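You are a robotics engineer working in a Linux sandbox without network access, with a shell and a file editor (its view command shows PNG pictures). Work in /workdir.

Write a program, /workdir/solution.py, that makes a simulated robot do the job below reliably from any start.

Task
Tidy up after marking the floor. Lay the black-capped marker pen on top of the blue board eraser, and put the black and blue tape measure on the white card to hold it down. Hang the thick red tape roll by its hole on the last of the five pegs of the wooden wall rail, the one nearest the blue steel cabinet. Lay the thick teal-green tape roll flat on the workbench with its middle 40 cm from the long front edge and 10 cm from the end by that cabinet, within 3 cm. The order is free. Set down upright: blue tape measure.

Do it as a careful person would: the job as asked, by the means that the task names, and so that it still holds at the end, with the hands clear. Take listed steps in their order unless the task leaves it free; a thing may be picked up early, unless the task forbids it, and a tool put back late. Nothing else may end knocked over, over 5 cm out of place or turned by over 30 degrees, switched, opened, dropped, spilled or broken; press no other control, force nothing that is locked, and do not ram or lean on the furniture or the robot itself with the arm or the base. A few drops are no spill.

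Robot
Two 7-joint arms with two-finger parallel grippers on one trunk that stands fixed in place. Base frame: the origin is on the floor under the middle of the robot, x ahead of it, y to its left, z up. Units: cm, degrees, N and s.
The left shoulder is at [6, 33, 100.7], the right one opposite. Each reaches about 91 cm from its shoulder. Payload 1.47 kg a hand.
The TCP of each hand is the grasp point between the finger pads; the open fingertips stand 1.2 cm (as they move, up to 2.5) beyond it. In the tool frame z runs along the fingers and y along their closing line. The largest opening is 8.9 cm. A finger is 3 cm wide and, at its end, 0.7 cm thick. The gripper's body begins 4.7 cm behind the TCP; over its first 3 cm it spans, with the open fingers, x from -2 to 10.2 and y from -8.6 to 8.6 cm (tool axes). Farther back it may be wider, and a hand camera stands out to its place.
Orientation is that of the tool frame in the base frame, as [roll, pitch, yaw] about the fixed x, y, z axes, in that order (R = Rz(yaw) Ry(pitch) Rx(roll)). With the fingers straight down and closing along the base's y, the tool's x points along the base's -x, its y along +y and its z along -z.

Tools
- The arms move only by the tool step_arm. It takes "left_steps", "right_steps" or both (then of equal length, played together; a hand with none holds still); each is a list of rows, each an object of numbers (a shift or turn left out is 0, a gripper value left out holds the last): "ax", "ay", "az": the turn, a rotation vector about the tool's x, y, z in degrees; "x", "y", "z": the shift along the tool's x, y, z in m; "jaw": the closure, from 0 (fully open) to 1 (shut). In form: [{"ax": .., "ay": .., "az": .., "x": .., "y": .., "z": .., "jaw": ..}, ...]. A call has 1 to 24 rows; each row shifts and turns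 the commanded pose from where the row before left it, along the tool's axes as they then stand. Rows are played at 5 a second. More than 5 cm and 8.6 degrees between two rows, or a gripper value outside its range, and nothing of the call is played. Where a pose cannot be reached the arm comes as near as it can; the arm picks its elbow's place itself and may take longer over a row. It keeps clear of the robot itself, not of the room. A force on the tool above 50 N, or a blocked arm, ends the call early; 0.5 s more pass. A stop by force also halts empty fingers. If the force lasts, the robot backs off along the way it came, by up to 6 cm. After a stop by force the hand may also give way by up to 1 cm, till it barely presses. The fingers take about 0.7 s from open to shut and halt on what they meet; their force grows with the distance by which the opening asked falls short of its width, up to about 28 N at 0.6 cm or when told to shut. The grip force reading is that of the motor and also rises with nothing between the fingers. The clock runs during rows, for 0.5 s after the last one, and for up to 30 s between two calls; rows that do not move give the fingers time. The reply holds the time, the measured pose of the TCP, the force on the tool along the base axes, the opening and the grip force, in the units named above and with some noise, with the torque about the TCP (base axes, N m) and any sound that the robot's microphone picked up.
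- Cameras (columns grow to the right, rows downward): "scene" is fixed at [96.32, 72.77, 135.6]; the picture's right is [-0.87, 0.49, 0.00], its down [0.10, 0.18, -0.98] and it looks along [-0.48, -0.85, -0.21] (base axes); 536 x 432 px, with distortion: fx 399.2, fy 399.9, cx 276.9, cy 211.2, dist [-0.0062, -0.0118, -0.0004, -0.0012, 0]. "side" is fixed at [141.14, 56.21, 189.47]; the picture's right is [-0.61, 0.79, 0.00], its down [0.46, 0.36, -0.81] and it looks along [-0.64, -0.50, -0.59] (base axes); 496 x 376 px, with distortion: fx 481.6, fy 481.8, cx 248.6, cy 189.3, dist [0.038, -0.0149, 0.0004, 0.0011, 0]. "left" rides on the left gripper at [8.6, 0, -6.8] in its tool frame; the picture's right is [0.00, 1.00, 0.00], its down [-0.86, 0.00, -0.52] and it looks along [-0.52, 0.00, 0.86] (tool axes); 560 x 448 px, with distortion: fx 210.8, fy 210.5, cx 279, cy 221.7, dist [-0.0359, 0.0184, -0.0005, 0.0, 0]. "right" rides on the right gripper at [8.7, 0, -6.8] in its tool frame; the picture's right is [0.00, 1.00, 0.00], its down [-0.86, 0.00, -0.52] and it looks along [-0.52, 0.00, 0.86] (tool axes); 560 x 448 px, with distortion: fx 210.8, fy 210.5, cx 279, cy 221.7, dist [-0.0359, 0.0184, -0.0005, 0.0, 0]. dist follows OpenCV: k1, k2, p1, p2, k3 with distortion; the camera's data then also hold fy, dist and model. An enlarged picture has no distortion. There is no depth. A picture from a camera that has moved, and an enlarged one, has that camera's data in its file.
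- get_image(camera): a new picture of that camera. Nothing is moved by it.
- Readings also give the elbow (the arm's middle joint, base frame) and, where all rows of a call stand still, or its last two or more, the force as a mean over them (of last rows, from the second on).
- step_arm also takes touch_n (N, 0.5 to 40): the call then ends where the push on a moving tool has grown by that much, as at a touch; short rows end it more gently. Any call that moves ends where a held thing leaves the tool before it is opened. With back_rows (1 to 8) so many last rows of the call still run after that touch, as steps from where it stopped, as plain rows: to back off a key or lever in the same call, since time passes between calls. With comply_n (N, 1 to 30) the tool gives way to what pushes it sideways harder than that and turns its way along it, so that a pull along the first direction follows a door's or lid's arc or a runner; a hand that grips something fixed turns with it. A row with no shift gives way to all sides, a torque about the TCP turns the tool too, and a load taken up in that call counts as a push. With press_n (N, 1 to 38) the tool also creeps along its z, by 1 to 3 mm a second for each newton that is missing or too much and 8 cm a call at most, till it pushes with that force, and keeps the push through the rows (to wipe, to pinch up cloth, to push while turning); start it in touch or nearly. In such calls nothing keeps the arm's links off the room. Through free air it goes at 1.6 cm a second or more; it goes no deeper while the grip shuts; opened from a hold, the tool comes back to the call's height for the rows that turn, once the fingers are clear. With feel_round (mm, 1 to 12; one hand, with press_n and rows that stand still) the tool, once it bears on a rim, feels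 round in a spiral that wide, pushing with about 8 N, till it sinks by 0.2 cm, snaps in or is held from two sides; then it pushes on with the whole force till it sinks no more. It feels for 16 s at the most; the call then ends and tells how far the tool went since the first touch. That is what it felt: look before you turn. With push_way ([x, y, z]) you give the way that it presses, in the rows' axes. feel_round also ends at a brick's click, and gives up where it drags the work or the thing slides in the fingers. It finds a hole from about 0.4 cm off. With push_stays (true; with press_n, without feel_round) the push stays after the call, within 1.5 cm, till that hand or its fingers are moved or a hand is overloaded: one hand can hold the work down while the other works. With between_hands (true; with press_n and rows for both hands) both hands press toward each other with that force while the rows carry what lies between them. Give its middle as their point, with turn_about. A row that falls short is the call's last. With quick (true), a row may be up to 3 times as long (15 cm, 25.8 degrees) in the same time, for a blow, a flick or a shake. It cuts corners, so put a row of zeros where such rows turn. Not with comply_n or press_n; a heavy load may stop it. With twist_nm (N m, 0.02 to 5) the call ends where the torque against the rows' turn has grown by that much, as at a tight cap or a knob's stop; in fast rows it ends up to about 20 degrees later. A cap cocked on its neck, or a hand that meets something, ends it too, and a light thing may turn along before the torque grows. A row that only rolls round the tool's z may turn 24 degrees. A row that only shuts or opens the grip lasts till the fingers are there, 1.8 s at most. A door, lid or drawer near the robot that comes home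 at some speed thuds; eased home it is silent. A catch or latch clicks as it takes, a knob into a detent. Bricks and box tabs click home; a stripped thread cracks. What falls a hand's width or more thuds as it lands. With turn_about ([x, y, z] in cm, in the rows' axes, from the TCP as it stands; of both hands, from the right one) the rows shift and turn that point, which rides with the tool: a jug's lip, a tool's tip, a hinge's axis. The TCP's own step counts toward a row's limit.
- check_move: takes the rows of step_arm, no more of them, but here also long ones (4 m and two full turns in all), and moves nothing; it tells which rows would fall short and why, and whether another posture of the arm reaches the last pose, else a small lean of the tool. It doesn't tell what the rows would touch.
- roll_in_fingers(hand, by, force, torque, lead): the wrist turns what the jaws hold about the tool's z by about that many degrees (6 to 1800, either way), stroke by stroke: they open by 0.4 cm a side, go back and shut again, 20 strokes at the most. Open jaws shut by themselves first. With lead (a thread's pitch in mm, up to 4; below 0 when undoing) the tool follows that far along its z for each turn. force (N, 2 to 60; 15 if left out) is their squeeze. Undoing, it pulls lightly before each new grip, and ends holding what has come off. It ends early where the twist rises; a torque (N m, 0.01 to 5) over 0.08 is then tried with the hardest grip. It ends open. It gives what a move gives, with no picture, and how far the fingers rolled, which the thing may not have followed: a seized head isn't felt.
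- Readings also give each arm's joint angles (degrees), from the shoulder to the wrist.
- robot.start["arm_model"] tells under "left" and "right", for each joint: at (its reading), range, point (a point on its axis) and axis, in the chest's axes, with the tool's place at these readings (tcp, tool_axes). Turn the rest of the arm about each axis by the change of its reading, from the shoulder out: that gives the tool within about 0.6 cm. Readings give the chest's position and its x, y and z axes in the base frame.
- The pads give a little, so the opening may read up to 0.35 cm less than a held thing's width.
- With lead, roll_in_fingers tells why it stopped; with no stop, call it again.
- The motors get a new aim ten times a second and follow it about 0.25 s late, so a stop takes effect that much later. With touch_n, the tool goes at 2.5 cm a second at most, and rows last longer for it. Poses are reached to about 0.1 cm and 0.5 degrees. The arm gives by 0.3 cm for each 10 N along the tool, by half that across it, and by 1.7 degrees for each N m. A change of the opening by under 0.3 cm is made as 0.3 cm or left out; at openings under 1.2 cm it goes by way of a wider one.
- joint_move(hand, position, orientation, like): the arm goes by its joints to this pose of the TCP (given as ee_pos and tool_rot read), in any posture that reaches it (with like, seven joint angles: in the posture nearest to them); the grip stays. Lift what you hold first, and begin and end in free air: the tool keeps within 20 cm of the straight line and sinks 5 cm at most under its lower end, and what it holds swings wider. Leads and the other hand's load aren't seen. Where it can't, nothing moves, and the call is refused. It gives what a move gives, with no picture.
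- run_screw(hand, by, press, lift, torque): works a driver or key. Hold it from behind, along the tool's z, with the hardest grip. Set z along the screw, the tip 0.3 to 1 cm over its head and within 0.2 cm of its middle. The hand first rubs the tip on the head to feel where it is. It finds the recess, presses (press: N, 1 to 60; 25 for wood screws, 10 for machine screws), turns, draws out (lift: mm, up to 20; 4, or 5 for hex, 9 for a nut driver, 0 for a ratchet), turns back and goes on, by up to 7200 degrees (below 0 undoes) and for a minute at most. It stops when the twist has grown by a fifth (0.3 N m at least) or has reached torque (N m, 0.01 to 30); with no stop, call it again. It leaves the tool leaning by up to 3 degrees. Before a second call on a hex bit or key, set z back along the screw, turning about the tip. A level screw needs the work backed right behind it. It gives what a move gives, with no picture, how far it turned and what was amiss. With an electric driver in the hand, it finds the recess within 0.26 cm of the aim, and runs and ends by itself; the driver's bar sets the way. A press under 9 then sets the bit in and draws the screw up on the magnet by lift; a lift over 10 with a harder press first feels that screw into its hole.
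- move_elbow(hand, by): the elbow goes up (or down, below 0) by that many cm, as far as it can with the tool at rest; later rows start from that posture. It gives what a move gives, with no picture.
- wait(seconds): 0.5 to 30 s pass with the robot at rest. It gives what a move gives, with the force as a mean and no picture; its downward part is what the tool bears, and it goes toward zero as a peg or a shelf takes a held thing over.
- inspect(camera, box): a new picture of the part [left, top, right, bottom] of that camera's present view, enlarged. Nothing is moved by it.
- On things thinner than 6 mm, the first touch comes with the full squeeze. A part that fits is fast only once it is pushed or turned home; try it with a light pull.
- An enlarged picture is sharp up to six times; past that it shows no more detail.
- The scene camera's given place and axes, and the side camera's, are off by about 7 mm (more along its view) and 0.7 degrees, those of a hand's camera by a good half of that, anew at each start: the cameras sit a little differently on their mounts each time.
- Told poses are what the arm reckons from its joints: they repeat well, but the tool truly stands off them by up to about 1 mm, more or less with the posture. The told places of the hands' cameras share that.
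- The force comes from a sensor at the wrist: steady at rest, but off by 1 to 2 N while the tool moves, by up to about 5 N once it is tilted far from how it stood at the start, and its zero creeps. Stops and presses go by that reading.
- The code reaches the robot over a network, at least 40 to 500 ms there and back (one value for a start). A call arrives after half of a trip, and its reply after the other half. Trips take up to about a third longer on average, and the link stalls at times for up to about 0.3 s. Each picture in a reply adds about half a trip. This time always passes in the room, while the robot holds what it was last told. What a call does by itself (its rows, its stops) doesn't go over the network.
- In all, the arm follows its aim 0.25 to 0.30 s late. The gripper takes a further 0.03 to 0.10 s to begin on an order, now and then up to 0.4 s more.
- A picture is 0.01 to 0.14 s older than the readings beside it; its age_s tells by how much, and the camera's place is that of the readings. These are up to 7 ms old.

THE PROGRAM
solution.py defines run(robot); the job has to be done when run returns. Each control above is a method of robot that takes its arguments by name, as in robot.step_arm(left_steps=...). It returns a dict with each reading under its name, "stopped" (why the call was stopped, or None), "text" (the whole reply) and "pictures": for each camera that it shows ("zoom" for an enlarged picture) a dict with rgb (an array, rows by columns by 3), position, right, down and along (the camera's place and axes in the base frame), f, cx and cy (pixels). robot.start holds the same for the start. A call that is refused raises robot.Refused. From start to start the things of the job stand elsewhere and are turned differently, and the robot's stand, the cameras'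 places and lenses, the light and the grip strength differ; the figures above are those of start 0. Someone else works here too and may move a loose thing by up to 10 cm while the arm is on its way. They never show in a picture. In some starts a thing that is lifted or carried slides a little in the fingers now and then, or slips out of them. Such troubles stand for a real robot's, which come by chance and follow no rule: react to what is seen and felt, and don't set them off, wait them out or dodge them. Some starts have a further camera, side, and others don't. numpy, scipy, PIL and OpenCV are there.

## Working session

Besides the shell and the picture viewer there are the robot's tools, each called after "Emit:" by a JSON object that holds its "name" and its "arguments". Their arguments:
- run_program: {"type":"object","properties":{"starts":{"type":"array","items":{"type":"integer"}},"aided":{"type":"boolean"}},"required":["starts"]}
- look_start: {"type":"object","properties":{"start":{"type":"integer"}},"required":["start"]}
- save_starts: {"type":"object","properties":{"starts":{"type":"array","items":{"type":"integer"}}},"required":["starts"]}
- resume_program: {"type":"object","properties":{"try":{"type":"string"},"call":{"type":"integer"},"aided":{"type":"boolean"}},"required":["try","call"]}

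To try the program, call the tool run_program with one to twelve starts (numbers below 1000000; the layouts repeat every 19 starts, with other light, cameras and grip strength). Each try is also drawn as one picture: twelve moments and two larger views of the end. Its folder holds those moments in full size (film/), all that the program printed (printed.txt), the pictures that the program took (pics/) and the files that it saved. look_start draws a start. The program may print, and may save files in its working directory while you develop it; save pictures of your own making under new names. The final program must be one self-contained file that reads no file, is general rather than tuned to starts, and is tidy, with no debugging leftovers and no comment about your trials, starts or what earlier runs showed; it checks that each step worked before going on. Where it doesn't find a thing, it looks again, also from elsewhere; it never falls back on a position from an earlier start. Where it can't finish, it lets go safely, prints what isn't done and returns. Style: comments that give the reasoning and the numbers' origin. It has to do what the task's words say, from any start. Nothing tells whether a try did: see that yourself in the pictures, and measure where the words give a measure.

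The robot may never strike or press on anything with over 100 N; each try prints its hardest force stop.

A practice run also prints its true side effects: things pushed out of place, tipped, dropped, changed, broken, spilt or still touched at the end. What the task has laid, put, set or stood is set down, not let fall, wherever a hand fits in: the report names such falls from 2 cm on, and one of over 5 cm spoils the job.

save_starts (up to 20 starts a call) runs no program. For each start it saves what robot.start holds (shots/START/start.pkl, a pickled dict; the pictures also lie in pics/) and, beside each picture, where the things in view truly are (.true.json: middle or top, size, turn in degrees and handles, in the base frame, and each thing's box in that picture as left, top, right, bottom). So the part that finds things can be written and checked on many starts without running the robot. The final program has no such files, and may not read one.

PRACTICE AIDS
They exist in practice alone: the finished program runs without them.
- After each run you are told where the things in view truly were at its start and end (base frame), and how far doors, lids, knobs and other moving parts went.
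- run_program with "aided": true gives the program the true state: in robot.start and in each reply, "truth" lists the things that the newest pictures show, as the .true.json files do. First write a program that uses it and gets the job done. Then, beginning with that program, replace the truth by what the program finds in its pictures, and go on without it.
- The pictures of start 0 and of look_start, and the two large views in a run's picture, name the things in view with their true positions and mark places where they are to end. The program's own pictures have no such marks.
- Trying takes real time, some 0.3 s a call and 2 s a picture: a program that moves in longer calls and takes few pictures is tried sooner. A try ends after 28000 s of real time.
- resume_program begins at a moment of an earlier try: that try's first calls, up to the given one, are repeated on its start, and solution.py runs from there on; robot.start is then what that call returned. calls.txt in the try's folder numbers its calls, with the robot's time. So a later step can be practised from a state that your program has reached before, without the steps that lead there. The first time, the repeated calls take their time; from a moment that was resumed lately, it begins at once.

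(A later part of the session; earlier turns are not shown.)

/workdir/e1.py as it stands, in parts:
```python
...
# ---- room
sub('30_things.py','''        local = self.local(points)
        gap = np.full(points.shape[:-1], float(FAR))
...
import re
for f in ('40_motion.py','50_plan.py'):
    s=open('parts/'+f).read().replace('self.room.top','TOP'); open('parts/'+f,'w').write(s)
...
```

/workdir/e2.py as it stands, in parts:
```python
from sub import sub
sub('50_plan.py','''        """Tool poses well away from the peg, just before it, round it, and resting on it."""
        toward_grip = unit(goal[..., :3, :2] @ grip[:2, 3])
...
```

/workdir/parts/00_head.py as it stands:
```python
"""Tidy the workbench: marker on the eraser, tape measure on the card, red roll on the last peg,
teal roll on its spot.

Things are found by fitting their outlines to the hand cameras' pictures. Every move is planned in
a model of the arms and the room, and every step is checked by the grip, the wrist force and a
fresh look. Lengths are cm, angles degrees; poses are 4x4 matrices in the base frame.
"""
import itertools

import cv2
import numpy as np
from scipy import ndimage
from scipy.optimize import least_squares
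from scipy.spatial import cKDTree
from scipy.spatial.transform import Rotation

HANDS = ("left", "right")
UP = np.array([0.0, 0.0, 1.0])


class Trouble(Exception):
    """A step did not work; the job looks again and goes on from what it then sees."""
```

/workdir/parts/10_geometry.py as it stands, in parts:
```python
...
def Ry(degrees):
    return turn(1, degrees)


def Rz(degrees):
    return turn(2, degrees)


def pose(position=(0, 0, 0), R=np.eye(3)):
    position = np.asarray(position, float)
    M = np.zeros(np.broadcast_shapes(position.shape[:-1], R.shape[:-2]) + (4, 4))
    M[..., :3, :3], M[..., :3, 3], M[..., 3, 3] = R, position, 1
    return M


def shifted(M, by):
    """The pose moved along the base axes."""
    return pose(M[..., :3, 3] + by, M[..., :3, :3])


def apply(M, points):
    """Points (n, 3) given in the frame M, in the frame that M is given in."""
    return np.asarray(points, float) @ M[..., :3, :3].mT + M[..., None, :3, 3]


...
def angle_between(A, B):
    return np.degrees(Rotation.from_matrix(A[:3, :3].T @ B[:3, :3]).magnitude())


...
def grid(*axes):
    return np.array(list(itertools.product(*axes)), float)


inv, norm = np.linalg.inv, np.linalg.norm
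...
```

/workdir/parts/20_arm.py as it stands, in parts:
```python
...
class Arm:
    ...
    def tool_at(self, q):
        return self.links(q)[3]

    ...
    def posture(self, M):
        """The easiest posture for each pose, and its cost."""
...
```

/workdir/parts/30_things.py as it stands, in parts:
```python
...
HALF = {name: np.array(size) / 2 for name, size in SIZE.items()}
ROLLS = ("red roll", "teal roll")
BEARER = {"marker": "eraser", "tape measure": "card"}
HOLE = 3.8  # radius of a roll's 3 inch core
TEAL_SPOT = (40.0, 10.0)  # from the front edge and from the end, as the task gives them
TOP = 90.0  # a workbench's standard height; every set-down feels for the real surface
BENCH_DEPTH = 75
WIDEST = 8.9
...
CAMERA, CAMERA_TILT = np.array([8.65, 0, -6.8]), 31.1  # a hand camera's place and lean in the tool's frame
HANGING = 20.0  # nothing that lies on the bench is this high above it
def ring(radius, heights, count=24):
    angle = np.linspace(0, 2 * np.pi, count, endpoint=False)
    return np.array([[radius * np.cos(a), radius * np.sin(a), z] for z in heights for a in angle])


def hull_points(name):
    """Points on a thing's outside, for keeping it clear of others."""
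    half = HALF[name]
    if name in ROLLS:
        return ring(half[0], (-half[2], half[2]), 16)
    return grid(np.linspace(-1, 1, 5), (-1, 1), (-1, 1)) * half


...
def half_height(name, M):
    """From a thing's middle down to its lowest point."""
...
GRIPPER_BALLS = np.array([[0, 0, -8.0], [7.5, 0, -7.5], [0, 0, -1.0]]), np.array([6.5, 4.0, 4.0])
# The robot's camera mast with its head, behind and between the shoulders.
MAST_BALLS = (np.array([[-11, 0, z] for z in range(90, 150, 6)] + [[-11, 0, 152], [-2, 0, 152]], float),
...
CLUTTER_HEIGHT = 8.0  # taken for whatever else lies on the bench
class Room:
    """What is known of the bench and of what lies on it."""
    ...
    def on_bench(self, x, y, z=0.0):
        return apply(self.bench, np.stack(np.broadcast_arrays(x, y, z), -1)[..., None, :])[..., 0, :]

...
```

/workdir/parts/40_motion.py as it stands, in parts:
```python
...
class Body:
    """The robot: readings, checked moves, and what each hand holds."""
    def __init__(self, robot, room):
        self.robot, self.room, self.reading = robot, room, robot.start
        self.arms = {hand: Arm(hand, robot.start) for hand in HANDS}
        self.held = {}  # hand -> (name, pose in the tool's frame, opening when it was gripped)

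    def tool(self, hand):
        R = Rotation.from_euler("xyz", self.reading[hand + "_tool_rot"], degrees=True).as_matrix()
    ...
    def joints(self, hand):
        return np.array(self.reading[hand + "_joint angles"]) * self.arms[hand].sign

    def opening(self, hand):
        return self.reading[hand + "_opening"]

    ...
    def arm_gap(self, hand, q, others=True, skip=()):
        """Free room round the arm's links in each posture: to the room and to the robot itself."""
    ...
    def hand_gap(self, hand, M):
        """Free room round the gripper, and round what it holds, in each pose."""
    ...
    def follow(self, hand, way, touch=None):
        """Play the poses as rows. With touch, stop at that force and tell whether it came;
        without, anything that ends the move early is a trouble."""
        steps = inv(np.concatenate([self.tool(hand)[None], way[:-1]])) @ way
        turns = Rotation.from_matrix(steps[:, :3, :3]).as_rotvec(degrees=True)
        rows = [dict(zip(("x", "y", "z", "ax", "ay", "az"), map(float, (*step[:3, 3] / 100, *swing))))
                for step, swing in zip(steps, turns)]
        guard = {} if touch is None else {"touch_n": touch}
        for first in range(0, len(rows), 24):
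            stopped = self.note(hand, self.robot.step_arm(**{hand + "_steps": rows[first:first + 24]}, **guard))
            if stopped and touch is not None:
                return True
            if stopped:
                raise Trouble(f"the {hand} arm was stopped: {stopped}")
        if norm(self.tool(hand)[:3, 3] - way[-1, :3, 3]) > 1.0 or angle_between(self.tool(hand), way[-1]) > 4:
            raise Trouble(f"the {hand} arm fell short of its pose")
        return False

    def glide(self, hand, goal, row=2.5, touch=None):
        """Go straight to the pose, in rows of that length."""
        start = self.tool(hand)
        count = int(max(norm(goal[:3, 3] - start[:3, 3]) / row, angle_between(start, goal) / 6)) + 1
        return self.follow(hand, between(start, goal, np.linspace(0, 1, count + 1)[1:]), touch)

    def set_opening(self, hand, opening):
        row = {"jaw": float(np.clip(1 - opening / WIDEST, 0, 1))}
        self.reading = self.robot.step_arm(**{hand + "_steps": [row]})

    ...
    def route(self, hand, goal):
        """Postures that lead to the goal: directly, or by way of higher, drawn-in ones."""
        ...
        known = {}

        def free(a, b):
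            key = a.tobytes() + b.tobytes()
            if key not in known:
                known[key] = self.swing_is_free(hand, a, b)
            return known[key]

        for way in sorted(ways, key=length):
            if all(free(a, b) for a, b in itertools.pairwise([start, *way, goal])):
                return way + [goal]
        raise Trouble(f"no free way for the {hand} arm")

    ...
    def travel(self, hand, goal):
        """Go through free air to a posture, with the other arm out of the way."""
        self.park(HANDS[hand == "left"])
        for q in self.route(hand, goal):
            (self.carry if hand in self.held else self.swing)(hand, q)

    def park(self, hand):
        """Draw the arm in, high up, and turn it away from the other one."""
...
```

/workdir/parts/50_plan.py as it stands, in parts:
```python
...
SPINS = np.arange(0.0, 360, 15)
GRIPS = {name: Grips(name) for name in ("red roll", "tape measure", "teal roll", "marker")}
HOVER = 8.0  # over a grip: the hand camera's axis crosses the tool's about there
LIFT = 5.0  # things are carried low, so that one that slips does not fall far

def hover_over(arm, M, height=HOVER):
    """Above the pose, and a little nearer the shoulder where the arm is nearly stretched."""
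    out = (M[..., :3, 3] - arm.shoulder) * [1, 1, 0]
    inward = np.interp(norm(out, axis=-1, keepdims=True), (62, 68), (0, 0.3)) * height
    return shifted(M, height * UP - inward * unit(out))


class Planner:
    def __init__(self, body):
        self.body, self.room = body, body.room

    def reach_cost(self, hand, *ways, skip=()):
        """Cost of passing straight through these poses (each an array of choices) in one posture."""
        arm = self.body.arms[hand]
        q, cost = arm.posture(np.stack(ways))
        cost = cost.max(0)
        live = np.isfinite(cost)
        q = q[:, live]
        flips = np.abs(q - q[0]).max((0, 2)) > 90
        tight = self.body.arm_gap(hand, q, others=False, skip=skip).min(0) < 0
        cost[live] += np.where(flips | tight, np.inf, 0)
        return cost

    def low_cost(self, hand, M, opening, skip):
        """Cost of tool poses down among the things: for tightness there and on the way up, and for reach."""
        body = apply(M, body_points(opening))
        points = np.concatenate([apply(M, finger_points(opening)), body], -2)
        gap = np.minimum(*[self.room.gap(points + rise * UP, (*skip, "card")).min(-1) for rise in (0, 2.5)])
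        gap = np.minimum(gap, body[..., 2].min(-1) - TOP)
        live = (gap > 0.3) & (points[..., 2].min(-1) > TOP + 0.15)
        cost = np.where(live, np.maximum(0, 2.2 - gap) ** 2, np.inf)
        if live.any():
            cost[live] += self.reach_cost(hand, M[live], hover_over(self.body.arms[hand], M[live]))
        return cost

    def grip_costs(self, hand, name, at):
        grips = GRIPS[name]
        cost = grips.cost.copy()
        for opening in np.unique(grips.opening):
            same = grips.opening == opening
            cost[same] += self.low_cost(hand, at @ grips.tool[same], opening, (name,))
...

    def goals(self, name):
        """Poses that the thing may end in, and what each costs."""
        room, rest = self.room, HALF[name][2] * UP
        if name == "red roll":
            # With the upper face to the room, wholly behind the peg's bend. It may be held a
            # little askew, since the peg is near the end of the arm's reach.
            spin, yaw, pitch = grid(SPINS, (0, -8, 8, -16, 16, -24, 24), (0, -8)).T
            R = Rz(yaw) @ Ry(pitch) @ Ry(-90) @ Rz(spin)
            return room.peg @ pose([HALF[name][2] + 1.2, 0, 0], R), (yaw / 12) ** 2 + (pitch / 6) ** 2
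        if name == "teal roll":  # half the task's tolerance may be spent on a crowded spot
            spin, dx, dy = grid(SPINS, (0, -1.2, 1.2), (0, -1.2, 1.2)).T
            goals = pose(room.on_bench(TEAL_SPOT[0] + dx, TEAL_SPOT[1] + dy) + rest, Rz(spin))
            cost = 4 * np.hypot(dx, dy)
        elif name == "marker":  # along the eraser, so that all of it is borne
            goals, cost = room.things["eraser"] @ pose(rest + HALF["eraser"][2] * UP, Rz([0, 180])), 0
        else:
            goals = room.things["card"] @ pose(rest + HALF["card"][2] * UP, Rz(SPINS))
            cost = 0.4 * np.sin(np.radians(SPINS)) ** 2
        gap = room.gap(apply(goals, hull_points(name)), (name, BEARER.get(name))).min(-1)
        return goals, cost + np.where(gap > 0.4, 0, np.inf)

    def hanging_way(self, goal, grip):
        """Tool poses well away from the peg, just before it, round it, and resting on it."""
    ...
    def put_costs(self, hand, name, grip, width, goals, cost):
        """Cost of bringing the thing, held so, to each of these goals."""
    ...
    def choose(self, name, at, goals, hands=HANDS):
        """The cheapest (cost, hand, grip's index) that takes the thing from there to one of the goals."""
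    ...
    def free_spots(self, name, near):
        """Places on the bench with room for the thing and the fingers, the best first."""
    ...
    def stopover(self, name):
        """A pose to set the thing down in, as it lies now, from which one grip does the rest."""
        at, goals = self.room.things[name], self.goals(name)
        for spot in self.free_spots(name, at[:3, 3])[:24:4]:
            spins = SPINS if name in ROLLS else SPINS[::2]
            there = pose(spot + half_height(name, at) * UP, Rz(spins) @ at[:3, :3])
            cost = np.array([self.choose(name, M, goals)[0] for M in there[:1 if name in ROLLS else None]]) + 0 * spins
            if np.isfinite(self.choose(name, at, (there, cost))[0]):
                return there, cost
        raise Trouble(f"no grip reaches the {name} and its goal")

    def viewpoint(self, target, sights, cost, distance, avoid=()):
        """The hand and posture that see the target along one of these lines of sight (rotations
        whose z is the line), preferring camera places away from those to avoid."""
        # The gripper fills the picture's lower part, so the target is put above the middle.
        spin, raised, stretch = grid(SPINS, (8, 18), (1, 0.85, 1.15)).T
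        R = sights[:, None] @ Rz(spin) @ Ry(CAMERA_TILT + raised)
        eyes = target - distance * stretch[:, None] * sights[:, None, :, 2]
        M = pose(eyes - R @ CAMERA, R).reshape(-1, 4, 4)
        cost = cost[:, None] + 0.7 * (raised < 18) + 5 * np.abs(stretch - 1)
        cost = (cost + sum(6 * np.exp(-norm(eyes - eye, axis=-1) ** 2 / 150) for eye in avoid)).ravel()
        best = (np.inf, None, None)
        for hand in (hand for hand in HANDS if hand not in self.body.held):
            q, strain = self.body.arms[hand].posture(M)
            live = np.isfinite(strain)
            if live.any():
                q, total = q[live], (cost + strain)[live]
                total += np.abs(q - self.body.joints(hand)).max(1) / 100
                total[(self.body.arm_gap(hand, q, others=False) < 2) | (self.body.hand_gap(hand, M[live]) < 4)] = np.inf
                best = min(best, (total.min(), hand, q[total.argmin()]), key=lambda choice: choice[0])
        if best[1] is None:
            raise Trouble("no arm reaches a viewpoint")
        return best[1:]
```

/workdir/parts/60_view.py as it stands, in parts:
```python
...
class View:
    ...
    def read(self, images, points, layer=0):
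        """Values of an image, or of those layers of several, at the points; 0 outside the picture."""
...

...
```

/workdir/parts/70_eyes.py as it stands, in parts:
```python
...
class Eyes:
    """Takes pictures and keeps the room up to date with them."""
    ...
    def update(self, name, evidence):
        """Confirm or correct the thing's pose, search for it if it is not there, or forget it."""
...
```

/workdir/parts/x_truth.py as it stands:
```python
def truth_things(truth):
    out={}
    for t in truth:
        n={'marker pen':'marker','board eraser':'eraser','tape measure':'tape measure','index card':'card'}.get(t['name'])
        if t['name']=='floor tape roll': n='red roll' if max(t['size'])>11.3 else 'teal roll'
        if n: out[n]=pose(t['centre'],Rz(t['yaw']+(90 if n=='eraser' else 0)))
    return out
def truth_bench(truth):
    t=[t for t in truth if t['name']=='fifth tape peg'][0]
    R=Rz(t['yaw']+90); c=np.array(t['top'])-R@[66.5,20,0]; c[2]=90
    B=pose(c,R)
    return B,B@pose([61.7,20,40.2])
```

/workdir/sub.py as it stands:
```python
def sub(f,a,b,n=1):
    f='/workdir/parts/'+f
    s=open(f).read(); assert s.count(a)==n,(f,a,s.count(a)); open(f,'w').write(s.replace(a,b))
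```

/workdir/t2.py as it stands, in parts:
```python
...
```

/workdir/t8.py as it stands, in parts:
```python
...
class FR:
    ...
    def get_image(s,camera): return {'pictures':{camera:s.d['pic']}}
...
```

```bash
cd /workdir && cat > e6.py <<'E'
from sub import sub
s=open('/workdir/parts/50_plan.py').read()
i=s.index('    def viewpoint(self')
s=s[:i]+'''    def viewpoints(self, wanted, sights, cost, distance, avoid):
        """Hands and postures, the best first, that see the wanted points along one of these lines
        of sight (rotations whose z is the line), by choice away from the places to avoid."""
        spin, raised, stretch = grid(SPINS, (4, 13, 22), (1, 0.85, 1.15)).T
        camera = sights[:, None] @ Rz(spin) @ Ry(-raised)
        eyes = wanted.mean(0) - distance * stretch[:, None] * sights[:, None, :, 2]
        # The picture reaches 1.3 sideways and 1.05 up for each unit ahead; the fingers fill its lower part.
        up, right, ahead = np.moveaxis((wanted - eyes[..., None, :]) @ camera, -1, 0)
        hidden = (np.abs(right) > 1.15 * ahead) | (up > 0.92 * ahead) | (up < -0.12 * ahead)
        cost = cost[:, None] + 25 * hidden.mean(-1) + 5 * np.abs(stretch - 1)
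        cost = (cost + sum(6 * np.exp(-norm(eyes - eye, axis=-1) ** 2 / 150) for eye in avoid)).ravel()
        R = camera @ Ry(CAMERA_TILT)
        M, choices = pose(eyes - R @ CAMERA, R).reshape(-1, 4, 4), []
        for hand in (hand for hand in HANDS if hand not in self.body.held):
            q, strain = self.body.arms[hand].posture(M)
            total = cost + strain + np.abs(np.nan_to_num(q) - self.body.joints(hand)).max(1) / 100
            best = np.argsort(total)[:min(np.isfinite(total).sum(), 400)]
            free = (self.body.arm_gap(hand, q[best], others=False) > 2) & (self.body.hand_gap(hand, M[best]) > 4)
            choices += [(total[i], hand, q[i]) for i in best[free][:12:3]]
        return [choice[1:] for choice in sorted(choices, key=lambda choice: choice[0])]
'''
open('/workdir/parts/50_plan.py','w').write(s)
sub('50_plan.py','''        self.body, self.room = body, body.room

    def reach''','''        self.body, self.room = body, body.room
        self.balked = []  # (hand, tool pose) that an arm did not get to

    def reach''')
sub('50_plan.py','''        cost[live] += np.where(flips | tight, np.inf, 0)
        return cost
''','''        cost[live] += np.where(flips | tight, np.inf, 0)
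        for M in (M for balked_hand, M in self.balked if balked_hand == hand):
            off = np.stack(ways) - M
            cost += 8 * ((norm(off[..., :3, 3], axis=-1) < 3) & (norm(off[..., :3, :3], axis=(-1, -2)) < 0.5)).any(0)
        return cost
''')
sub('50_plan.py','''        gap = np.minimum(gap, body[..., 2].min(-1) - TOP)
''','''        gap = np.minimum(gap, body[..., 2].min(-1) - TOP)
        for arm in self.body.arms.values():
            gap = np.minimum(gap, norm((points - arm.shoulder)[..., :2], axis=-1).min(-1) - COLUMN)
''')
sub('50_plan.py','LIFT = 5.0 ','LIFT = 6.0 ')
sub('30_things.py','''# The robot's camera mast''','''COLUMN = 10.4  # the robot keeps a gripper this far from the axis of the post under a shoulder
# The robot's camera mast''')
sub('50_plan.py','''            cost = 4 * np.hypot(dx, dy)
''','''            cost = 4 * np.hypot(dx, dy) + 10 * (room.gap(apply(goals, hull_points(name)), (name,)).min(-1) < 0.4)
''')
sub('50_plan.py','''            goals = room.things["card"] @ pose(rest + HALF["card"][2] * UP, Rz(SPINS))
            cost = 0.4 * np.sin(np.radians(SPINS)) ** 2
        gap = room.gap(apply(goals, hull_points(name)), (name, BEARER.get(name))).min(-1)
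''','''            spin, along = grid(SPINS, (0, -1.5, 1.5)).T
            goals = room.things["card"] @ pose(np.outer(along, [1, 0, 0]) + rest + HALF["card"][2] * UP, Rz(spin))
            cost = 0.4 * np.sin(np.radians(spin)) ** 2 + np.abs(along)
        gap = room.gap(apply(goals, hull_points(name)), (name, "card", BEARER.get(name))).min(-1)
''')
sub('50_plan.py','''        at, goals = self.room.things[name], self.goals(name)
        for spot in self.free_spots(name, at[:3, 3])[:24:4]:
            spins = SPINS if name in ROLLS else SPINS[::2]
            there = pose(spot + half_height(name, at) * UP, Rz(spins) @ at[:3, :3])
            cost = np.array([self.choose(name, M, goals)[0] for M in there[:1 if name in ROLLS else None]]) + 0 * spins
            if np.isfinite(self.choose(name, at, (there, cost))[0]):
                return there, cost
        raise Trouble(f"no grip reaches the {name} and its goal")
''','''        at, goals = self.room.things[name], self.goals(name)
        spins = SPINS if name in ROLLS else SPINS[::2]
        for spot in self.free_spots(name, at[:3, 3])[:24:4]:
            for R in [np.eye(3)] + [at[:3, :3]] * int(at[2, 2] < 0.9):
                there = pose(spot + half_height(name, pose(R=R)) * UP, Rz(spins) @ R)
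                if not np.isfinite(self.choose(name, at, (there, 0 * spins))[0]):
                    continue
                onward = [self.choose(name, M, goals)[0] for M in there[:1 if name in ROLLS and R[2, 2] > 0.9 else None]]
                cost = np.array(onward) * np.isfinite(goals[1]).any() if np.isfinite(goals[1]).any() else 0
                if np.isfinite(self.choose(name, at, (there, cost + 0 * spins))[0]):
                    return there, cost + 0 * spins
        raise Trouble(f"no grip reaches the {name} and its goal")
''')
sub('40_motion.py','''        for way in sorted(ways, key=length):
''','''        # As a last resort, postures scattered about the middle of the way and drawn in.
        scatter = np.random.default_rng(0).normal(0, [25, 20, 15, 20, 15, 15, 40], (60, 7))
        middles = ((start + goal) / 4 + np.mean(tucked, 0) / 2 + scatter).clip(*(arm.limits + [8, -8]).T)
        for way in sorted(ways, key=length) + sorted(([via] for via in middles), key=length):
''')
E
python e6.py; sed -n '/def stopover/,/raise Trouble/p' parts/50_plan.py
```

```text
    def stopover(self, name):
        """A pose to set the thing down in, as it lies now, from which one grip does the rest."""
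        at, goals = self.room.things[name], self.goals(name)
        spins = SPINS if name in ROLLS else SPINS[::2]
        for spot in self.free_spots(name, at[:3, 3])[:24:4]:
            for R in [np.eye(3)] + [at[:3, :3]] * int(at[2, 2] < 0.9):
                there = pose(spot + half_height(name, pose(R=R)) * UP, Rz(spins) @ R)
                if not np.isfinite(self.choose(name, at, (there, 0 * spins))[0]):
                    continue
                onward = [self.choose(name, M, goals)[0] for M in there[:1 if name in ROLLS and R[2, 2] > 0.9 else None]]
                cost = np.array(onward) * np.isfinite(goals[1]).any() if np.isfinite(goals[1]).any() else 0
                if np.isfinite(self.choose(name, at, (there, cost + 0 * spins))[0]):
                    return there, cost + 0 * spins
        raise Trouble(f"no grip reaches the {name} and its goal")
```

```bash
cd /workdir && cat > e7.py <<'E'
s=open('/workdir/parts/50_plan.py').read()
i=s.index('    def stopover(self'); j=s.index('    def viewpoints(self')
s=s[:i]+'''    def spot_goals(self, name, spot, R):
        """Goals for resting on a spot of the bench in the attitude R, turned any way."""
        return pose(spot + half_height(name, pose(R=R)) * UP, Rz(SPINS) @ R), 0 * SPINS

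    def stopover(self, name):
        """Goals on a free spot from which a new grip does the rest; the right way up if possible."""
        at, goals = self.room.things[name], self.goals(name)
        for R, spot in itertools.product((np.eye(3), at[:3, :3]), self.free_spots(name, at[:3, 3])[:24:4]):
            there, cost = self.spot_goals(name, spot, R)
            if np.isfinite(goals[1]).any():  # else it only has to make room for the others
                cost += [self.choose(name, M, goals)[0] for M in there[:1 if name in ROLLS else None]]
            if np.isfinite(self.choose(name, at, (there, cost))[0]):
                return there, cost
        raise Trouble(f"no grip reaches the {name} and its goal")

'''+s[j:]
open('/workdir/parts/50_plan.py','w').write(s)
E
python e7.py
cat > parts/80_job.py <<'E'
# ---------------------------------------------------------------------------------------------
# The job
# ---------------------------------------------------------------------------------------------

# The tall rolls go early, which makes room for the fingers; the marker, which could roll off, last.
ORDER = ("red roll", "tape measure", "teal roll", "marker")
TRIES = 7  # for each thing


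class Job:
    def __init__(self, robot):
        self.room = Room()
        self.body = Body(robot, self.room)
        self.plan = Planner(self.body)
        self.eyes = Eyes(self.body)
        self.set_down = set()  # things that the hand itself has let go at their goals
        self.last_known = {}  # where to look first for a thing that is lost
        self.viewed_from = []
        self.troubles = dict.fromkeys(ORDER, 0)

    # ----- looking

    def look(self, wanted, sights, cost, distance):
        """A picture of these points, from elsewhere than the latest ones."""
        for hand, q in self.plan.viewpoints(wanted, sights, cost, distance, self.viewed_from[-5:]):
            self.body.park(HANDS[hand == "left"])
            if self.body.route(hand, q):
                self.body.travel(hand, q)
                view = self.look_from_here(hand)
                self.viewed_from.append(view.eye)
                return view
        raise Trouble("no arm reaches a viewpoint")

    def look_from_here(self, hand):
        if hand not in self.body.held and self.body.opening(hand) < WIDEST - 0.15:
            self.body.set_opening(hand, WIDEST)
        return self.eyes.look(hand)

    def look_down(self, middle, radius, distance):
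        way, lean = np.vstack([[0, 0], grid(range(0, 360, 45), (15, 30))]).T
        return self.look(middle + ring(radius, (0,), 16), Rz(way) @ Ry(180 - lean), (lean / 13) ** 2, distance)

    def look_at_rail(self, from_left):
        """A level look at the rail's end, from that many degrees left of straight ahead."""
        room, off = self.room, np.array([0, -7, 7, -14, 14])
        # A wall rail hangs about an arm's reach above a bench.
        middle = room.on_bench(BENCH_DEPTH - 10, 20, 40) if room.peg is None else room.peg[:3, 3]
        wanted = middle + np.array([[8, -PEG_SPACING, 0], [0, 0, 6], [0, 0, -9], [-8, PEG_SPACING / 2, 0]]) @ room.bench[:3, :3].T
        wanted = np.vstack([wanted, 5 * middle - wanted.sum(0)])
        return self.look(wanted, room.bench[:3, :3] @ Rz(off - from_left) @ Ry(90), (off / 6) ** 2, 30)

    def find_bench(self):
        """From high above, at first over the middle of what both arms reach."""
        for ahead, left in ((50, 12), (40, 0), (45, 35), (60, 15), (45, -25)):
            self.look_down(np.array([ahead, left, TOP]), 30, 58)
            if self.room.bench is not None:
                self.look_down(self.room.on_bench(24, 20), 26, 48)
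                return
        raise Trouble("the workbench's corner was not found")

    def find_things(self, names):
        """Look where they were last, then over the bench part by part, until these things are seen."""
        room = self.room
        places = [self.last_known.pop(name) for name in names if name not in room.things and name in self.last_known]
        places += [room.on_bench(x, y) for x, y in ((12, 14), (34, 14), (16, 38), (40, 40), (24, 20), (58, 18), (28, 66))]
        for place in places:
            if all(name in room.things for name in names):
                return
            self.look_down(place * [1, 1, 0] + TOP * UP, 15, 30)
        missing = [name for name in names if name not in room.things]
        if missing:
            raise Trouble("not found: " + ", ".join(missing))

    def find_peg(self):
        """Views from both sides give the peg's distance."""
        views = [self.look_at_rail(22)]
        for from_left in (-22, 0, 30, -30):
            views.append(self.look_at_rail(from_left))
            for earlier in views[:-1]:
                self.eyes.find_peg([earlier, views[-1]])
                if self.room.peg is not None:
                    return
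        raise Trouble("the rail's last peg was not found")

    def in_place(self, name):
        things = self.room.things
        if name not in self.set_down or name not in things or BEARER.get(name, name) not in things:
            return False
        at = things[name]
        if name == "red roll":
            x, y, z = (inv(self.room.peg) @ at)[:3, 3]
            return x > 0 and abs(y) < 2.5 and abs(z + HOLE) < 2.5
        if name != "marker" and at[2, 2] < 0.9:
            return False
        if name == "teal roll":
            return norm(at[:3, 3] - self.room.on_bench(*TEAL_SPOT, HALF[name][2])) < 2.2
        bearer = HALF[BEARER[name]]
        offset = (inv(things[BEARER[name]]) @ at)[:3, 3] - (bearer + HALF[name]) * UP
        return (np.abs(offset) < [3.0, bearer[1] - 1.0, 1.0]).all()

    # ----- handling

    def take(self, name, goals):
        body, things, grips = self.body, self.room.things, GRIPS[name]
        _, hand, i = self.plan.choose(name, things[name], goals)
        arm, planned = body.arms[hand], things[name]
        self.last_known[name] = planned[:3, 3]
        body.travel(hand, arm.posture(hover_over(arm, planned @ grips.tool[i]))[0])
        seen = name in self.look_from_here(hand).seen
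        if not seen:
            things.pop(name, None)
        if not seen or norm(things[name][:3, 3] - planned[:3, 3]) > 2.5:
            raise Trouble(f"the {name} is no longer where it was")
        # Seen from close by it may call for another grip; take one that is near the hand as it stands.
        cost = self.plan.grip_costs(hand, name, things[name])
        turn_to = [angle_between(body.tool(hand), things[name] @ tool) for tool in grips.tool]
        cost += np.array(turn_to) / 10
        for i in np.argsort(cost)[:12]:
            if turn_to[i] < 50 and np.isfinite(cost[i] + self.plan.put_costs(hand, name, grips.tool[i], grips.width[i], *goals).min()):
                break
        else:
            raise Trouble(f"the {name} needs another grip")
        planned = things[name]
        grip = planned @ grips.tool[i]
        above = hover_over(arm, grip)
        body.glide(hand, above)
        body.set_opening(hand, grips.opening[i])
        try:
            met = body.glide(hand, grip, touch=6)
            self.eyes.look(hand)  # it may have been moved while the hand came down
            if met:
                raise Trouble(f"the fingers met something on the way to the {name}")
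            if name not in things or norm(things[name][:3, 3] - planned[:3, 3]) > 1.0:
                raise Trouble(f"the {name} is not between the fingers")
            body.set_opening(hand, 0)
            if abs(body.opening(hand) - grips.width[i]) > 0.6:
                body.set_opening(hand, grips.opening[i])
                raise Trouble(f"the fingers did not close on the {name} as planned")
        except Trouble:
            body.glide(hand, above)
            raise
        in_hand = inv(grips.tool[i])  # the pads centre and square it; along them it stays as seen
        in_hand[::2, 3] = (inv(body.tool(hand)) @ things.pop(name))[::2, 3]
        body.held[hand] = (name, in_hand, body.opening(hand))
        self.set_down.discard(name)
        body.glide(hand, hover_over(arm, grip, LIFT), row=1.5)
        return hand

    def best_goal(self, hand, goals, first_pose):
        """Of the goals that the held thing can be brought to, a good one that needs little turning."""
        name, in_hand, width = self.body.held[hand]
        cost = self.plan.put_costs(hand, name, inv(in_hand), width, *goals)
        if not np.isfinite(cost).any():
            raise Trouble(f"the {name} cannot be brought to its goal as it is held")
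        q = self.body.arms[hand].posture(first_pose(goals[0], inv(in_hand)))[0]
        best = np.argmin(cost + np.abs(np.nan_to_num(q) - self.body.joints(hand)).max(1) / 100)
        return goals[0][best], q[best]

    def lower_and_let_go(self, hand, rest, leeway):
        """Come down to the tool pose at which the thing should rest, and on until it is felt to."""
        body = self.body
        name, in_hand, width = body.held[hand]
        if not body.glide(hand, shifted(rest, 1.5 * UP), touch=4) \
                and not body.glide(hand, shifted(rest, -leeway * UP), row=0.15, touch=3):
            raise Trouble(f"nothing was felt under the {name}")
        if body.tool(hand)[2, 3] > rest[2, 3] + leeway + 0.5:
            raise Trouble(f"something is in the way of the {name}")
        del body.held[hand]
        self.room.things[name] = body.tool(hand) @ in_hand
        self.last_known[name] = self.room.things[name][:3, 3]
        self.eyes.doubt.pop(name, None)
        body.set_opening(hand, min(width + 2, WIDEST))

    def put(self, hand, goals, leeway=1.5):
        """Set the held thing down; goals() gives the choices as the room is known just then."""
        body, arm = self.body, self.body.arms[hand]
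        for attempt in range(4):
            goal, q = self.best_goal(hand, goals(), lambda goal, grip: hover_over(arm, goal @ grip, LIFT))
            if attempt and norm(arm.tool_at(q)[:3, 3] - body.tool(hand)[:3, 3]) < 2 \
                    and angle_between(arm.tool_at(q), body.tool(hand)) < 25:
                break
            body.travel(hand, q)
            self.eyes.look(hand)
        rest = goal @ inv(body.held[hand][1])
        body.glide(hand, hover_over(arm, rest, LIFT))
        self.lower_and_let_go(hand, rest, leeway)
        body.glide(hand, hover_over(arm, body.tool(hand)), row=2)
        self.look_from_here(hand)

    def hang(self, hand):
        body, name = self.body, "red roll"
        for attempt in range(2):
            goal, q = self.best_goal(hand, self.plan.goals(name), lambda *held: self.plan.hanging_way(*held)[0])
            if not attempt:
                body.travel(hand, q)
                self.eyes.look(hand)  # the roll may have slid as it was tipped up
        away, before, inside, rest = self.plan.hanging_way(goal, inv(body.held[hand][1]))
        body.glide(hand, away)
        try:
            body.glide(hand, before)
            # A touch in the last 2 cm is the peg's tip, already through the hole, on the gripper.
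            if body.glide(hand, inside, touch=5) and norm(body.tool(hand)[:3, 3] - inside[:3, 3]) > 2:
                raise Trouble("the red roll missed the peg")
            self.lower_and_let_go(hand, rest, 1.5)
        except Trouble:
            body.glide(hand, shifted(body.tool(hand), (inside[2, 3] - body.tool(hand)[2, 3]) * UP), touch=8)
            body.glide(hand, away)
            self.room.peg = None
            raise
        body.glide(hand, body.tool(hand) @ pose([0, 0, -6]), row=1.5)
        body.glide(hand, shifted(body.tool(hand), -11 * self.room.peg[:3, 0]))
        self.look_from_here(hand)

    def set_aside(self, hand):
        """Put the held thing on a free spot, or else on whatever is felt below it."""
        body = self.body
        name, in_hand, width = body.held[hand]
        at = body.tool(hand) @ in_hand
        for R, spot in itertools.product((np.eye(3), at[:3, :3]), self.plan.free_spots(name, at[:3, 3])[:30:3]):
            goals = self.plan.spot_goals(name, spot, R)
            if np.isfinite(self.plan.put_costs(hand, name, inv(in_hand), width, *goals)).any():
                return self.put(hand, lambda: goals, leeway=4)
        self.lower_and_let_go(hand, shifted(body.tool(hand), (TOP + half_height(name, at) - at[2, 3]) * UP), CLUTTER_HEIGHT)

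    def recover(self):
        """After a trouble: hands up from among the things, a look from there, and nothing left in them."""
        body = self.body
        for hand in HANDS:
            tool = body.tool(hand)
            if tool[2, 3] < TOP + HANGING:
                body.glide(hand, hover_over(body.arms[hand], tool, max(0, TOP + 11 - tool[2, 3])), row=1.5)
                self.look_from_here(hand)
            if hand in body.held:
                self.set_aside(hand)

    # ----- the order of work

    def move(self, name, goals):
        hand = self.take(name, goals)
        if name == "red roll":
            self.hang(hand)
        else:
            self.put(hand, lambda: self.plan.goals(name))
        self.set_down.add(name)

    def check(self):
        """A last look at everything, and a closer one at what that does not show."""
        seen = self.look_down(self.room.on_bench(24, 20), 26, 44).seen
        for name in filter(self.in_place, ORDER):
            if name == "red roll":
                self.look_at_rail(15)
            elif name not in seen:
                seen = seen | self.look_down(self.room.things[name][:3, 3], 8, 22).seen
E
```

```text
(no output)
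```

```bash
cd /workdir && cat >> parts/80_job.py <<'E'

    def advance(self, todo):
        """Move the first thing that one grip brings to its goal; if there is none, use a stopover."""
        room = self.room
        self.busy_with = todo[0]
        self.find_things(todo + [BEARER[name] for name in todo if name in BEARER])
        for name in todo:
            if name not in room.things or BEARER.get(name, name) not in room.things:
                print(f"The {name} or its place was not found.")
                self.troubles[name] += 3
        todo = [name for name in todo if name in room.things and BEARER.get(name, name) in room.things]
        for self.busy_with in (name for name in todo if not self.in_place(name)):
            if self.busy_with == "red roll" and room.peg is None:
                return self.find_peg()
            goals = self.plan.goals(self.busy_with)
            if self.plan.choose(self.busy_with, room.things[self.busy_with], goals)[1]:
                return self.move(self.busy_with, goals)
        for self.busy_with in (name for name in todo if not self.in_place(name)):
            goals = self.plan.stopover(self.busy_with)
            return self.put(self.take(self.busy_with, goals), lambda: goals)

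    def attempt(self, step, *args):
        try:
            step(*args)
            return True
        except (Trouble, self.body.robot.Refused) as trouble:
            print(f"At {self.body.reading['time_s']:.0f} s: {trouble}.")
            return False

    def work(self):
        """Each round starts from what has been seen, so a thing that slipped or was moved is done again."""
        if not any(self.attempt(self.find_bench) for _ in range(2)):
            return
        checked = False
        for _ in range(len(ORDER) * TRIES):
            todo = [name for name in ORDER if not self.in_place(name) and self.troubles[name] < TRIES]
            if checked and not todo:
                return
            todo.sort(key=lambda name: self.troubles[name] // 2)  # the others may be what hinders it
            worked = self.attempt(self.advance, todo) if todo else self.attempt(self.check)
            checked = worked and not todo
            if not worked:
                self.troubles[self.busy_with] += bool(todo)
                if not any(self.attempt(self.recover) for _ in range(3)):
                    return

    def finish(self):
        """Leave nothing in the hands, draw them back, and tell how things stand."""
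        for hand in list(self.body.held):
            self.attempt(self.body.glide, hand, shifted(self.body.tool(hand), (TOP + 2 - self.body.tool(hand)[2, 3]) * UP), 0.5, 4)
            self.body.held.pop(hand, None)
            self.body.set_opening(hand, WIDEST)
        for hand in HANDS:
            self.attempt(self.body.park, hand)
        undone = [name for name in ORDER if not self.in_place(name)]
        print("Not done: " + ", ".join(undone) if undone else "All four things are in place.")


def run(robot):
    job = Job(robot)
    job.work()
    job.finish()
E
cat > e8.py <<'E'
from sub import sub
sub('00_head.py','''it then sees."""
''','''it then sees."""


class NoWay(Trouble):
    """No free way leads to a posture; nothing has moved toward it."""
''')
sub('40_motion.py','''        raise Trouble(f"no free way for the {hand} arm")''','''        self.balked.append((hand, arm.tool_at(goal)))
        raise NoWay(f"no free way for the {hand} arm")''')
sub('40_motion.py','''            raise Trouble(f"the {hand} arm fell short''','''            self.balked.append((hand, way[-1]))
            raise Trouble(f"the {hand} arm fell short''')
sub('40_motion.py','''opening when it was gripped)
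''','''opening when it was gripped)
        self.balked = []  # (hand, tool pose) that did not work out, to be avoided from then on
''')
sub('50_plan.py','''        self.balked = []  # (hand, tool pose) that an arm did not get to
''','')
sub('50_plan.py','in self.balked','in self.body.balked')
sub('80_job.py','''            self.body.park(HANDS[hand == "left"])
            if self.body.route(hand, q):
                self.body.travel(hand, q)
                view = self.look_from_here(hand)
                self.viewed_from.append(view.eye)
                return view
''','''            try:
                self.body.travel(hand, q)
            except NoWay:
                continue
            view = self.look_from_here(hand)
            self.viewed_from.append(view.eye)
            return view
''')
sub('80_job.py','''        for place in places:
            if all(name in room.things for name in names):
                return
            self.look_down(place * [1, 1, 0] + TOP * UP, 15, 30)
        missing = [name for name in names if name not in room.things]
        if missing:
            raise Trouble("not found: " + ", ".join(missing))
''','''        for place in places:
            if all(name in room.things for name in names):
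                return
            if place[2] > TOP + HANGING:
                self.look_at_rail(15)
            else:
                self.look_down(place * [1, 1, 0] + TOP * UP, 15, 30)
''')
sub('80_job.py','''        if name not in self.set_down or name not in things or BEARER.get(name, name) not in things:
            return False
        at = things[name]
        if name == "red roll":
            x, y, z = (inv(self.room.peg) @ at)[:3, 3]
            return x > 0 and abs(y) < 2.5 and abs(z + HOLE) < 2.5
        if name != "marker" and at[2, 2] < 0.9:
''','''        if name not in things or BEARER.get(name, name) not in things:
            return False
        at = things[name]
        if name == "red roll" and self.room.peg is not None:
            x, y, z = (inv(self.room.peg) @ at)[:3, 3]
            return x > 0 and abs(y) < 2.5 and abs(z + HOLE) < 2.5
        if name not in self.set_down or at[2, 2] < 0.9:
''')
sub('80_job.py','''        except Trouble:
            body.glide(hand, above)
''','''        except Trouble:
            body.balked.append((hand, grip))
            body.glide(hand, above)
''')
sub('80_job.py','''            body.glide(hand, away)
            self.room.peg = None
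            raise
''','''            body.glide(hand, away)
            if hand in body.held:
                self.room.peg = None  # to be measured anew
            raise
''')
sub('80_job.py','''        self.troubles = dict.fromkeys(ORDER, 0)
''','''        self.troubles, self.busy_with = dict.fromkeys(ORDER, 0), ORDER[0]
''')
E
python e8.py
cat > parts/x_collect.py <<'E'
import builtins,pickle
def print(*a):
    with open('log.txt','a') as f: builtins.print(*a,file=f)
class V: pass
DATA=[]
class Eyes:
    def __init__(s,body): s.body=body; s.room=body.room; s.truth=body.robot.start['truth']; s.doubt={}
    def look(s,hand):
        import inspect as I
        r=s.body.robot.get_image(camera=hand); p=dict(r['pictures'][hand]); p['png']=cv2.imencode('.png',p.pop('rgb'))[1]
        rd={k:v for k,v in s.body.reading.items() if k not in('pictures','truth','arm_model')}
        tag='/'.join([f.function for f in I.stack()[1:6] if f.function not in ('look','look_from_here')][:2][::-1])
        DATA.append(dict(pic=p,hand=hand,reading=rd,held=dict(s.body.held),truth=r['truth'],tag=tag,things=dict(s.room.things)))
        T=truth_things(r['truth']); v=V(); v.eye=np.array(p['position']); v.seen=set(T)
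        if s.room.bench is None: s.room.bench,s.peg=truth_bench(s.truth); s.room.things.update(truth_things(s.truth))
        for n,M in T.items():
            if any(n==h[0] for h in s.body.held.values()): continue
            t=[t for t in r['truth'] if list(truth_things([t]))==[n]][0]
            if n in s.room.things and norm(s.room.things[n][:3,3]-M[:3,3])>1: print('  moved',n,s.room.things[n][:3,3],M[:3,3])
            if t['tilt']>20 and n!='marker':
                if n=='red roll' and M[2,3]>115: M=pose(M[:3,3],s.room.things[n][:3,:3])
                else: print('  TIPPED',t); raise SystemExit
            s.room.things[n]=M
        print(f"{rd['time_s']:.0f}s",tag,hand,s.body.tool(hand)[:3,3],s.body.joints(hand).round())
        return v
    def find_peg(s,views): s.room.peg=s.peg
run0=run
def run(robot):
    np.set_printoptions(precision=1,suppress=True,linewidth=170)
    try: run0(robot)
    except SystemExit: pass
    finally:
        st={k:v for k,v in robot.start.items() if k!='pictures'}
        pickle.dump((st,DATA),open('data.pkl','wb'))
E
cat parts/[0-8]*.py parts/x_truth.py parts/x_collect.py > solution.py; python t2.py | cut -c1-190
```

```text
0 red  r c=1.8 tilt=0 w=2.3 g=0.0 | tape r c=0.6 tilt=25 w=3.2 g=0.0 | teal r c=0.0 tilt=0 w=2.0 g=0.0 | mark l c=0.0 tilt=0 w=1.8 g=0.0 1.0
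1 red  r c=1.7 tilt=0 w=2.3 g=0.0 | tape l c=0.3 tilt=15 w=3.2 g=0.0 | teal r c=0.1 tilt=0 w=2.0 g=0.0 | mark r c=0.0 tilt=0 w=1.8 g=0.0 1.1
2 red  l c=0.0 tilt=0 w=2.3 g=0.0 | tape l c=0.0 tilt=0 w=3.2 g=0.0 | teal l c=0.9 tilt=0 w=2.0 g=0.0 | mark r c=3.5 tilt=10 w=1.8 g=0.0 0.5
3 red  r c=1.7 tilt=0 w=2.3 g=0.0 | tape l c=0.2 tilt=15 w=3.2 g=0.0 | teal r c=0.8 tilt=12 w=2.0 g=0.0 | mark l c=0.0 tilt=0 w=1.8 g=0.0 1.2
4 red  r c=1.7 tilt=0 w=2.3 g=0.0 | tape r c=0.3 tilt=15 w=3.2 g=0.0 | teal r c=0.0 tilt=0 w=2.0 g=0.0 | mark r c=0.1 tilt=0 w=1.8 g=0.0 1.2
5 red  r c=1.7 tilt=0 w=2.3 g=0.0 | tape r c=0.9 tilt=25 w=3.2 g=0.2 | teal r c=0.0 tilt=0 w=2.0 g=0.0 | mark r c=0.0 tilt=0 w=1.8 g=0.0 1.1
6 red  r c=1.7 tilt=0 w=2.3 g=0.0 | tape r c=1.7 tilt=35 w=3.2 g=0.3 | teal r c=0.0 tilt=0 w=2.0 g=0.0 | mark l c=0.0 tilt=0 w=1.8 g=0.0 1.2
7 red  r c=1.7 tilt=0 w=2.3 g=0.0 | tape r c=0.2 tilt=15 w=3.2 g=0.0 | teal r c=0.0 tilt=0 w=2.0 g=0.0 | mark r c=4.5 tilt=0 w=1.8 g=0.0 1.3
8 red  r c=2.4 tilt=0 w=2.3 g=0.4 | tape l c=4.1 tilt=35 w=3.2 g=0.4 | teal r c=0.0 tilt=0 w=2.0 g=0.0 | mark r c=0.0 tilt=0 w=1.8 g=0.0 1.3
9 red  l c=0.0 tilt=0 w=2.3 g=0.0 | tape l c=2.8 tilt=0 w=3.2 g=0.0 | teal l c=0.0 tilt=0 w=2.0 g=0.0 | mark r c=0.6 tilt=0 w=1.8 g=0.0 0.5
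10 red  r c=2.4 tilt=0 w=2.3 g=0.4 | tape l c=0.5 tilt=25 w=3.2 g=0.0 | teal r c=0.3 tilt=0 w=2.0 g=0.0 | mark r c=1.4 tilt=0 w=1.8 g=0.0 1.1
11 red  r c=2.1 tilt=12 w=2.3 g=0.0 | tape l c=0.9 tilt=25 w=3.2 g=0.4 | teal r c=0.0 tilt=0 w=2.0 g=0.0 | mark r c=0.0 tilt=0 w=1.8 g=0.0 1.1
12 red  l c=0.0 tilt=0 w=2.3 g=0.0 | tape l c=0.0 tilt=0 w=3.2 g=0.0 | teal l c=0.5 tilt=0 w=2.0 g=0.0 | mark l c=3.8 tilt=0 w=1.8 g=0.0 0.5
13 red  l c=0.0 tilt=0 w=2.3 g=0.0 | tape l c=0.0 tilt=0 w=3.2 g=0.0 | teal l c=0.0 tilt=0 w=2.0 g=0.0 | mark r c=2.2 tilt=10 w=1.8 g=0.0 0.5
14 red  r c=2.4 tilt=0 w=2.3 g=0.4 | tape r c=0.6 tilt=25 w=3.2 g=0.0 | teal r c=0.0 tilt=0 w=2.0 g=0.0 | mark l c=1.8 tilt=0 w=1.8 g=0.0 1.2
15 red  r c=2.4 tilt=0 w=2.3 g=0.4 | tape r c=3.5 tilt=25 w=7.2 g=0.0 | teal r c=0.0 tilt=0 w=2.0 g=0.0 | mark r c=0.0 tilt=0 w=1.8 g=0.0 1.1
16 red  l c=0.0 tilt=0 w=2.3 g=0.0 | tape l c=0.0 tilt=0 w=3.2 g=0.0 | teal l c=0.0 tilt=0 w=2.0 g=0.0 | mark r c=5.0 tilt=0 w=1.8 g=0.0 0.5
17 red  l c=0.3 tilt=0 w=2.3 g=0.0 | tape l c=0.8 tilt=0 w=3.2 g=0.0 | teal l c=0.7 tilt=0 w=2.0 g=0.0 | mark r c=4.8 tilt=10 w=1.8 g=0.0 0.5
18 red  r c=3.0 tilt=12 w=2.3 g=0.4 | tape l c=2.5 tilt=35 w=3.2 g=0.0 | teal r c=0.7 tilt=12 w=2.0 g=0.0 | mark r c=0.0 tilt=0 w=1.8 g=0.0 1.2
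```

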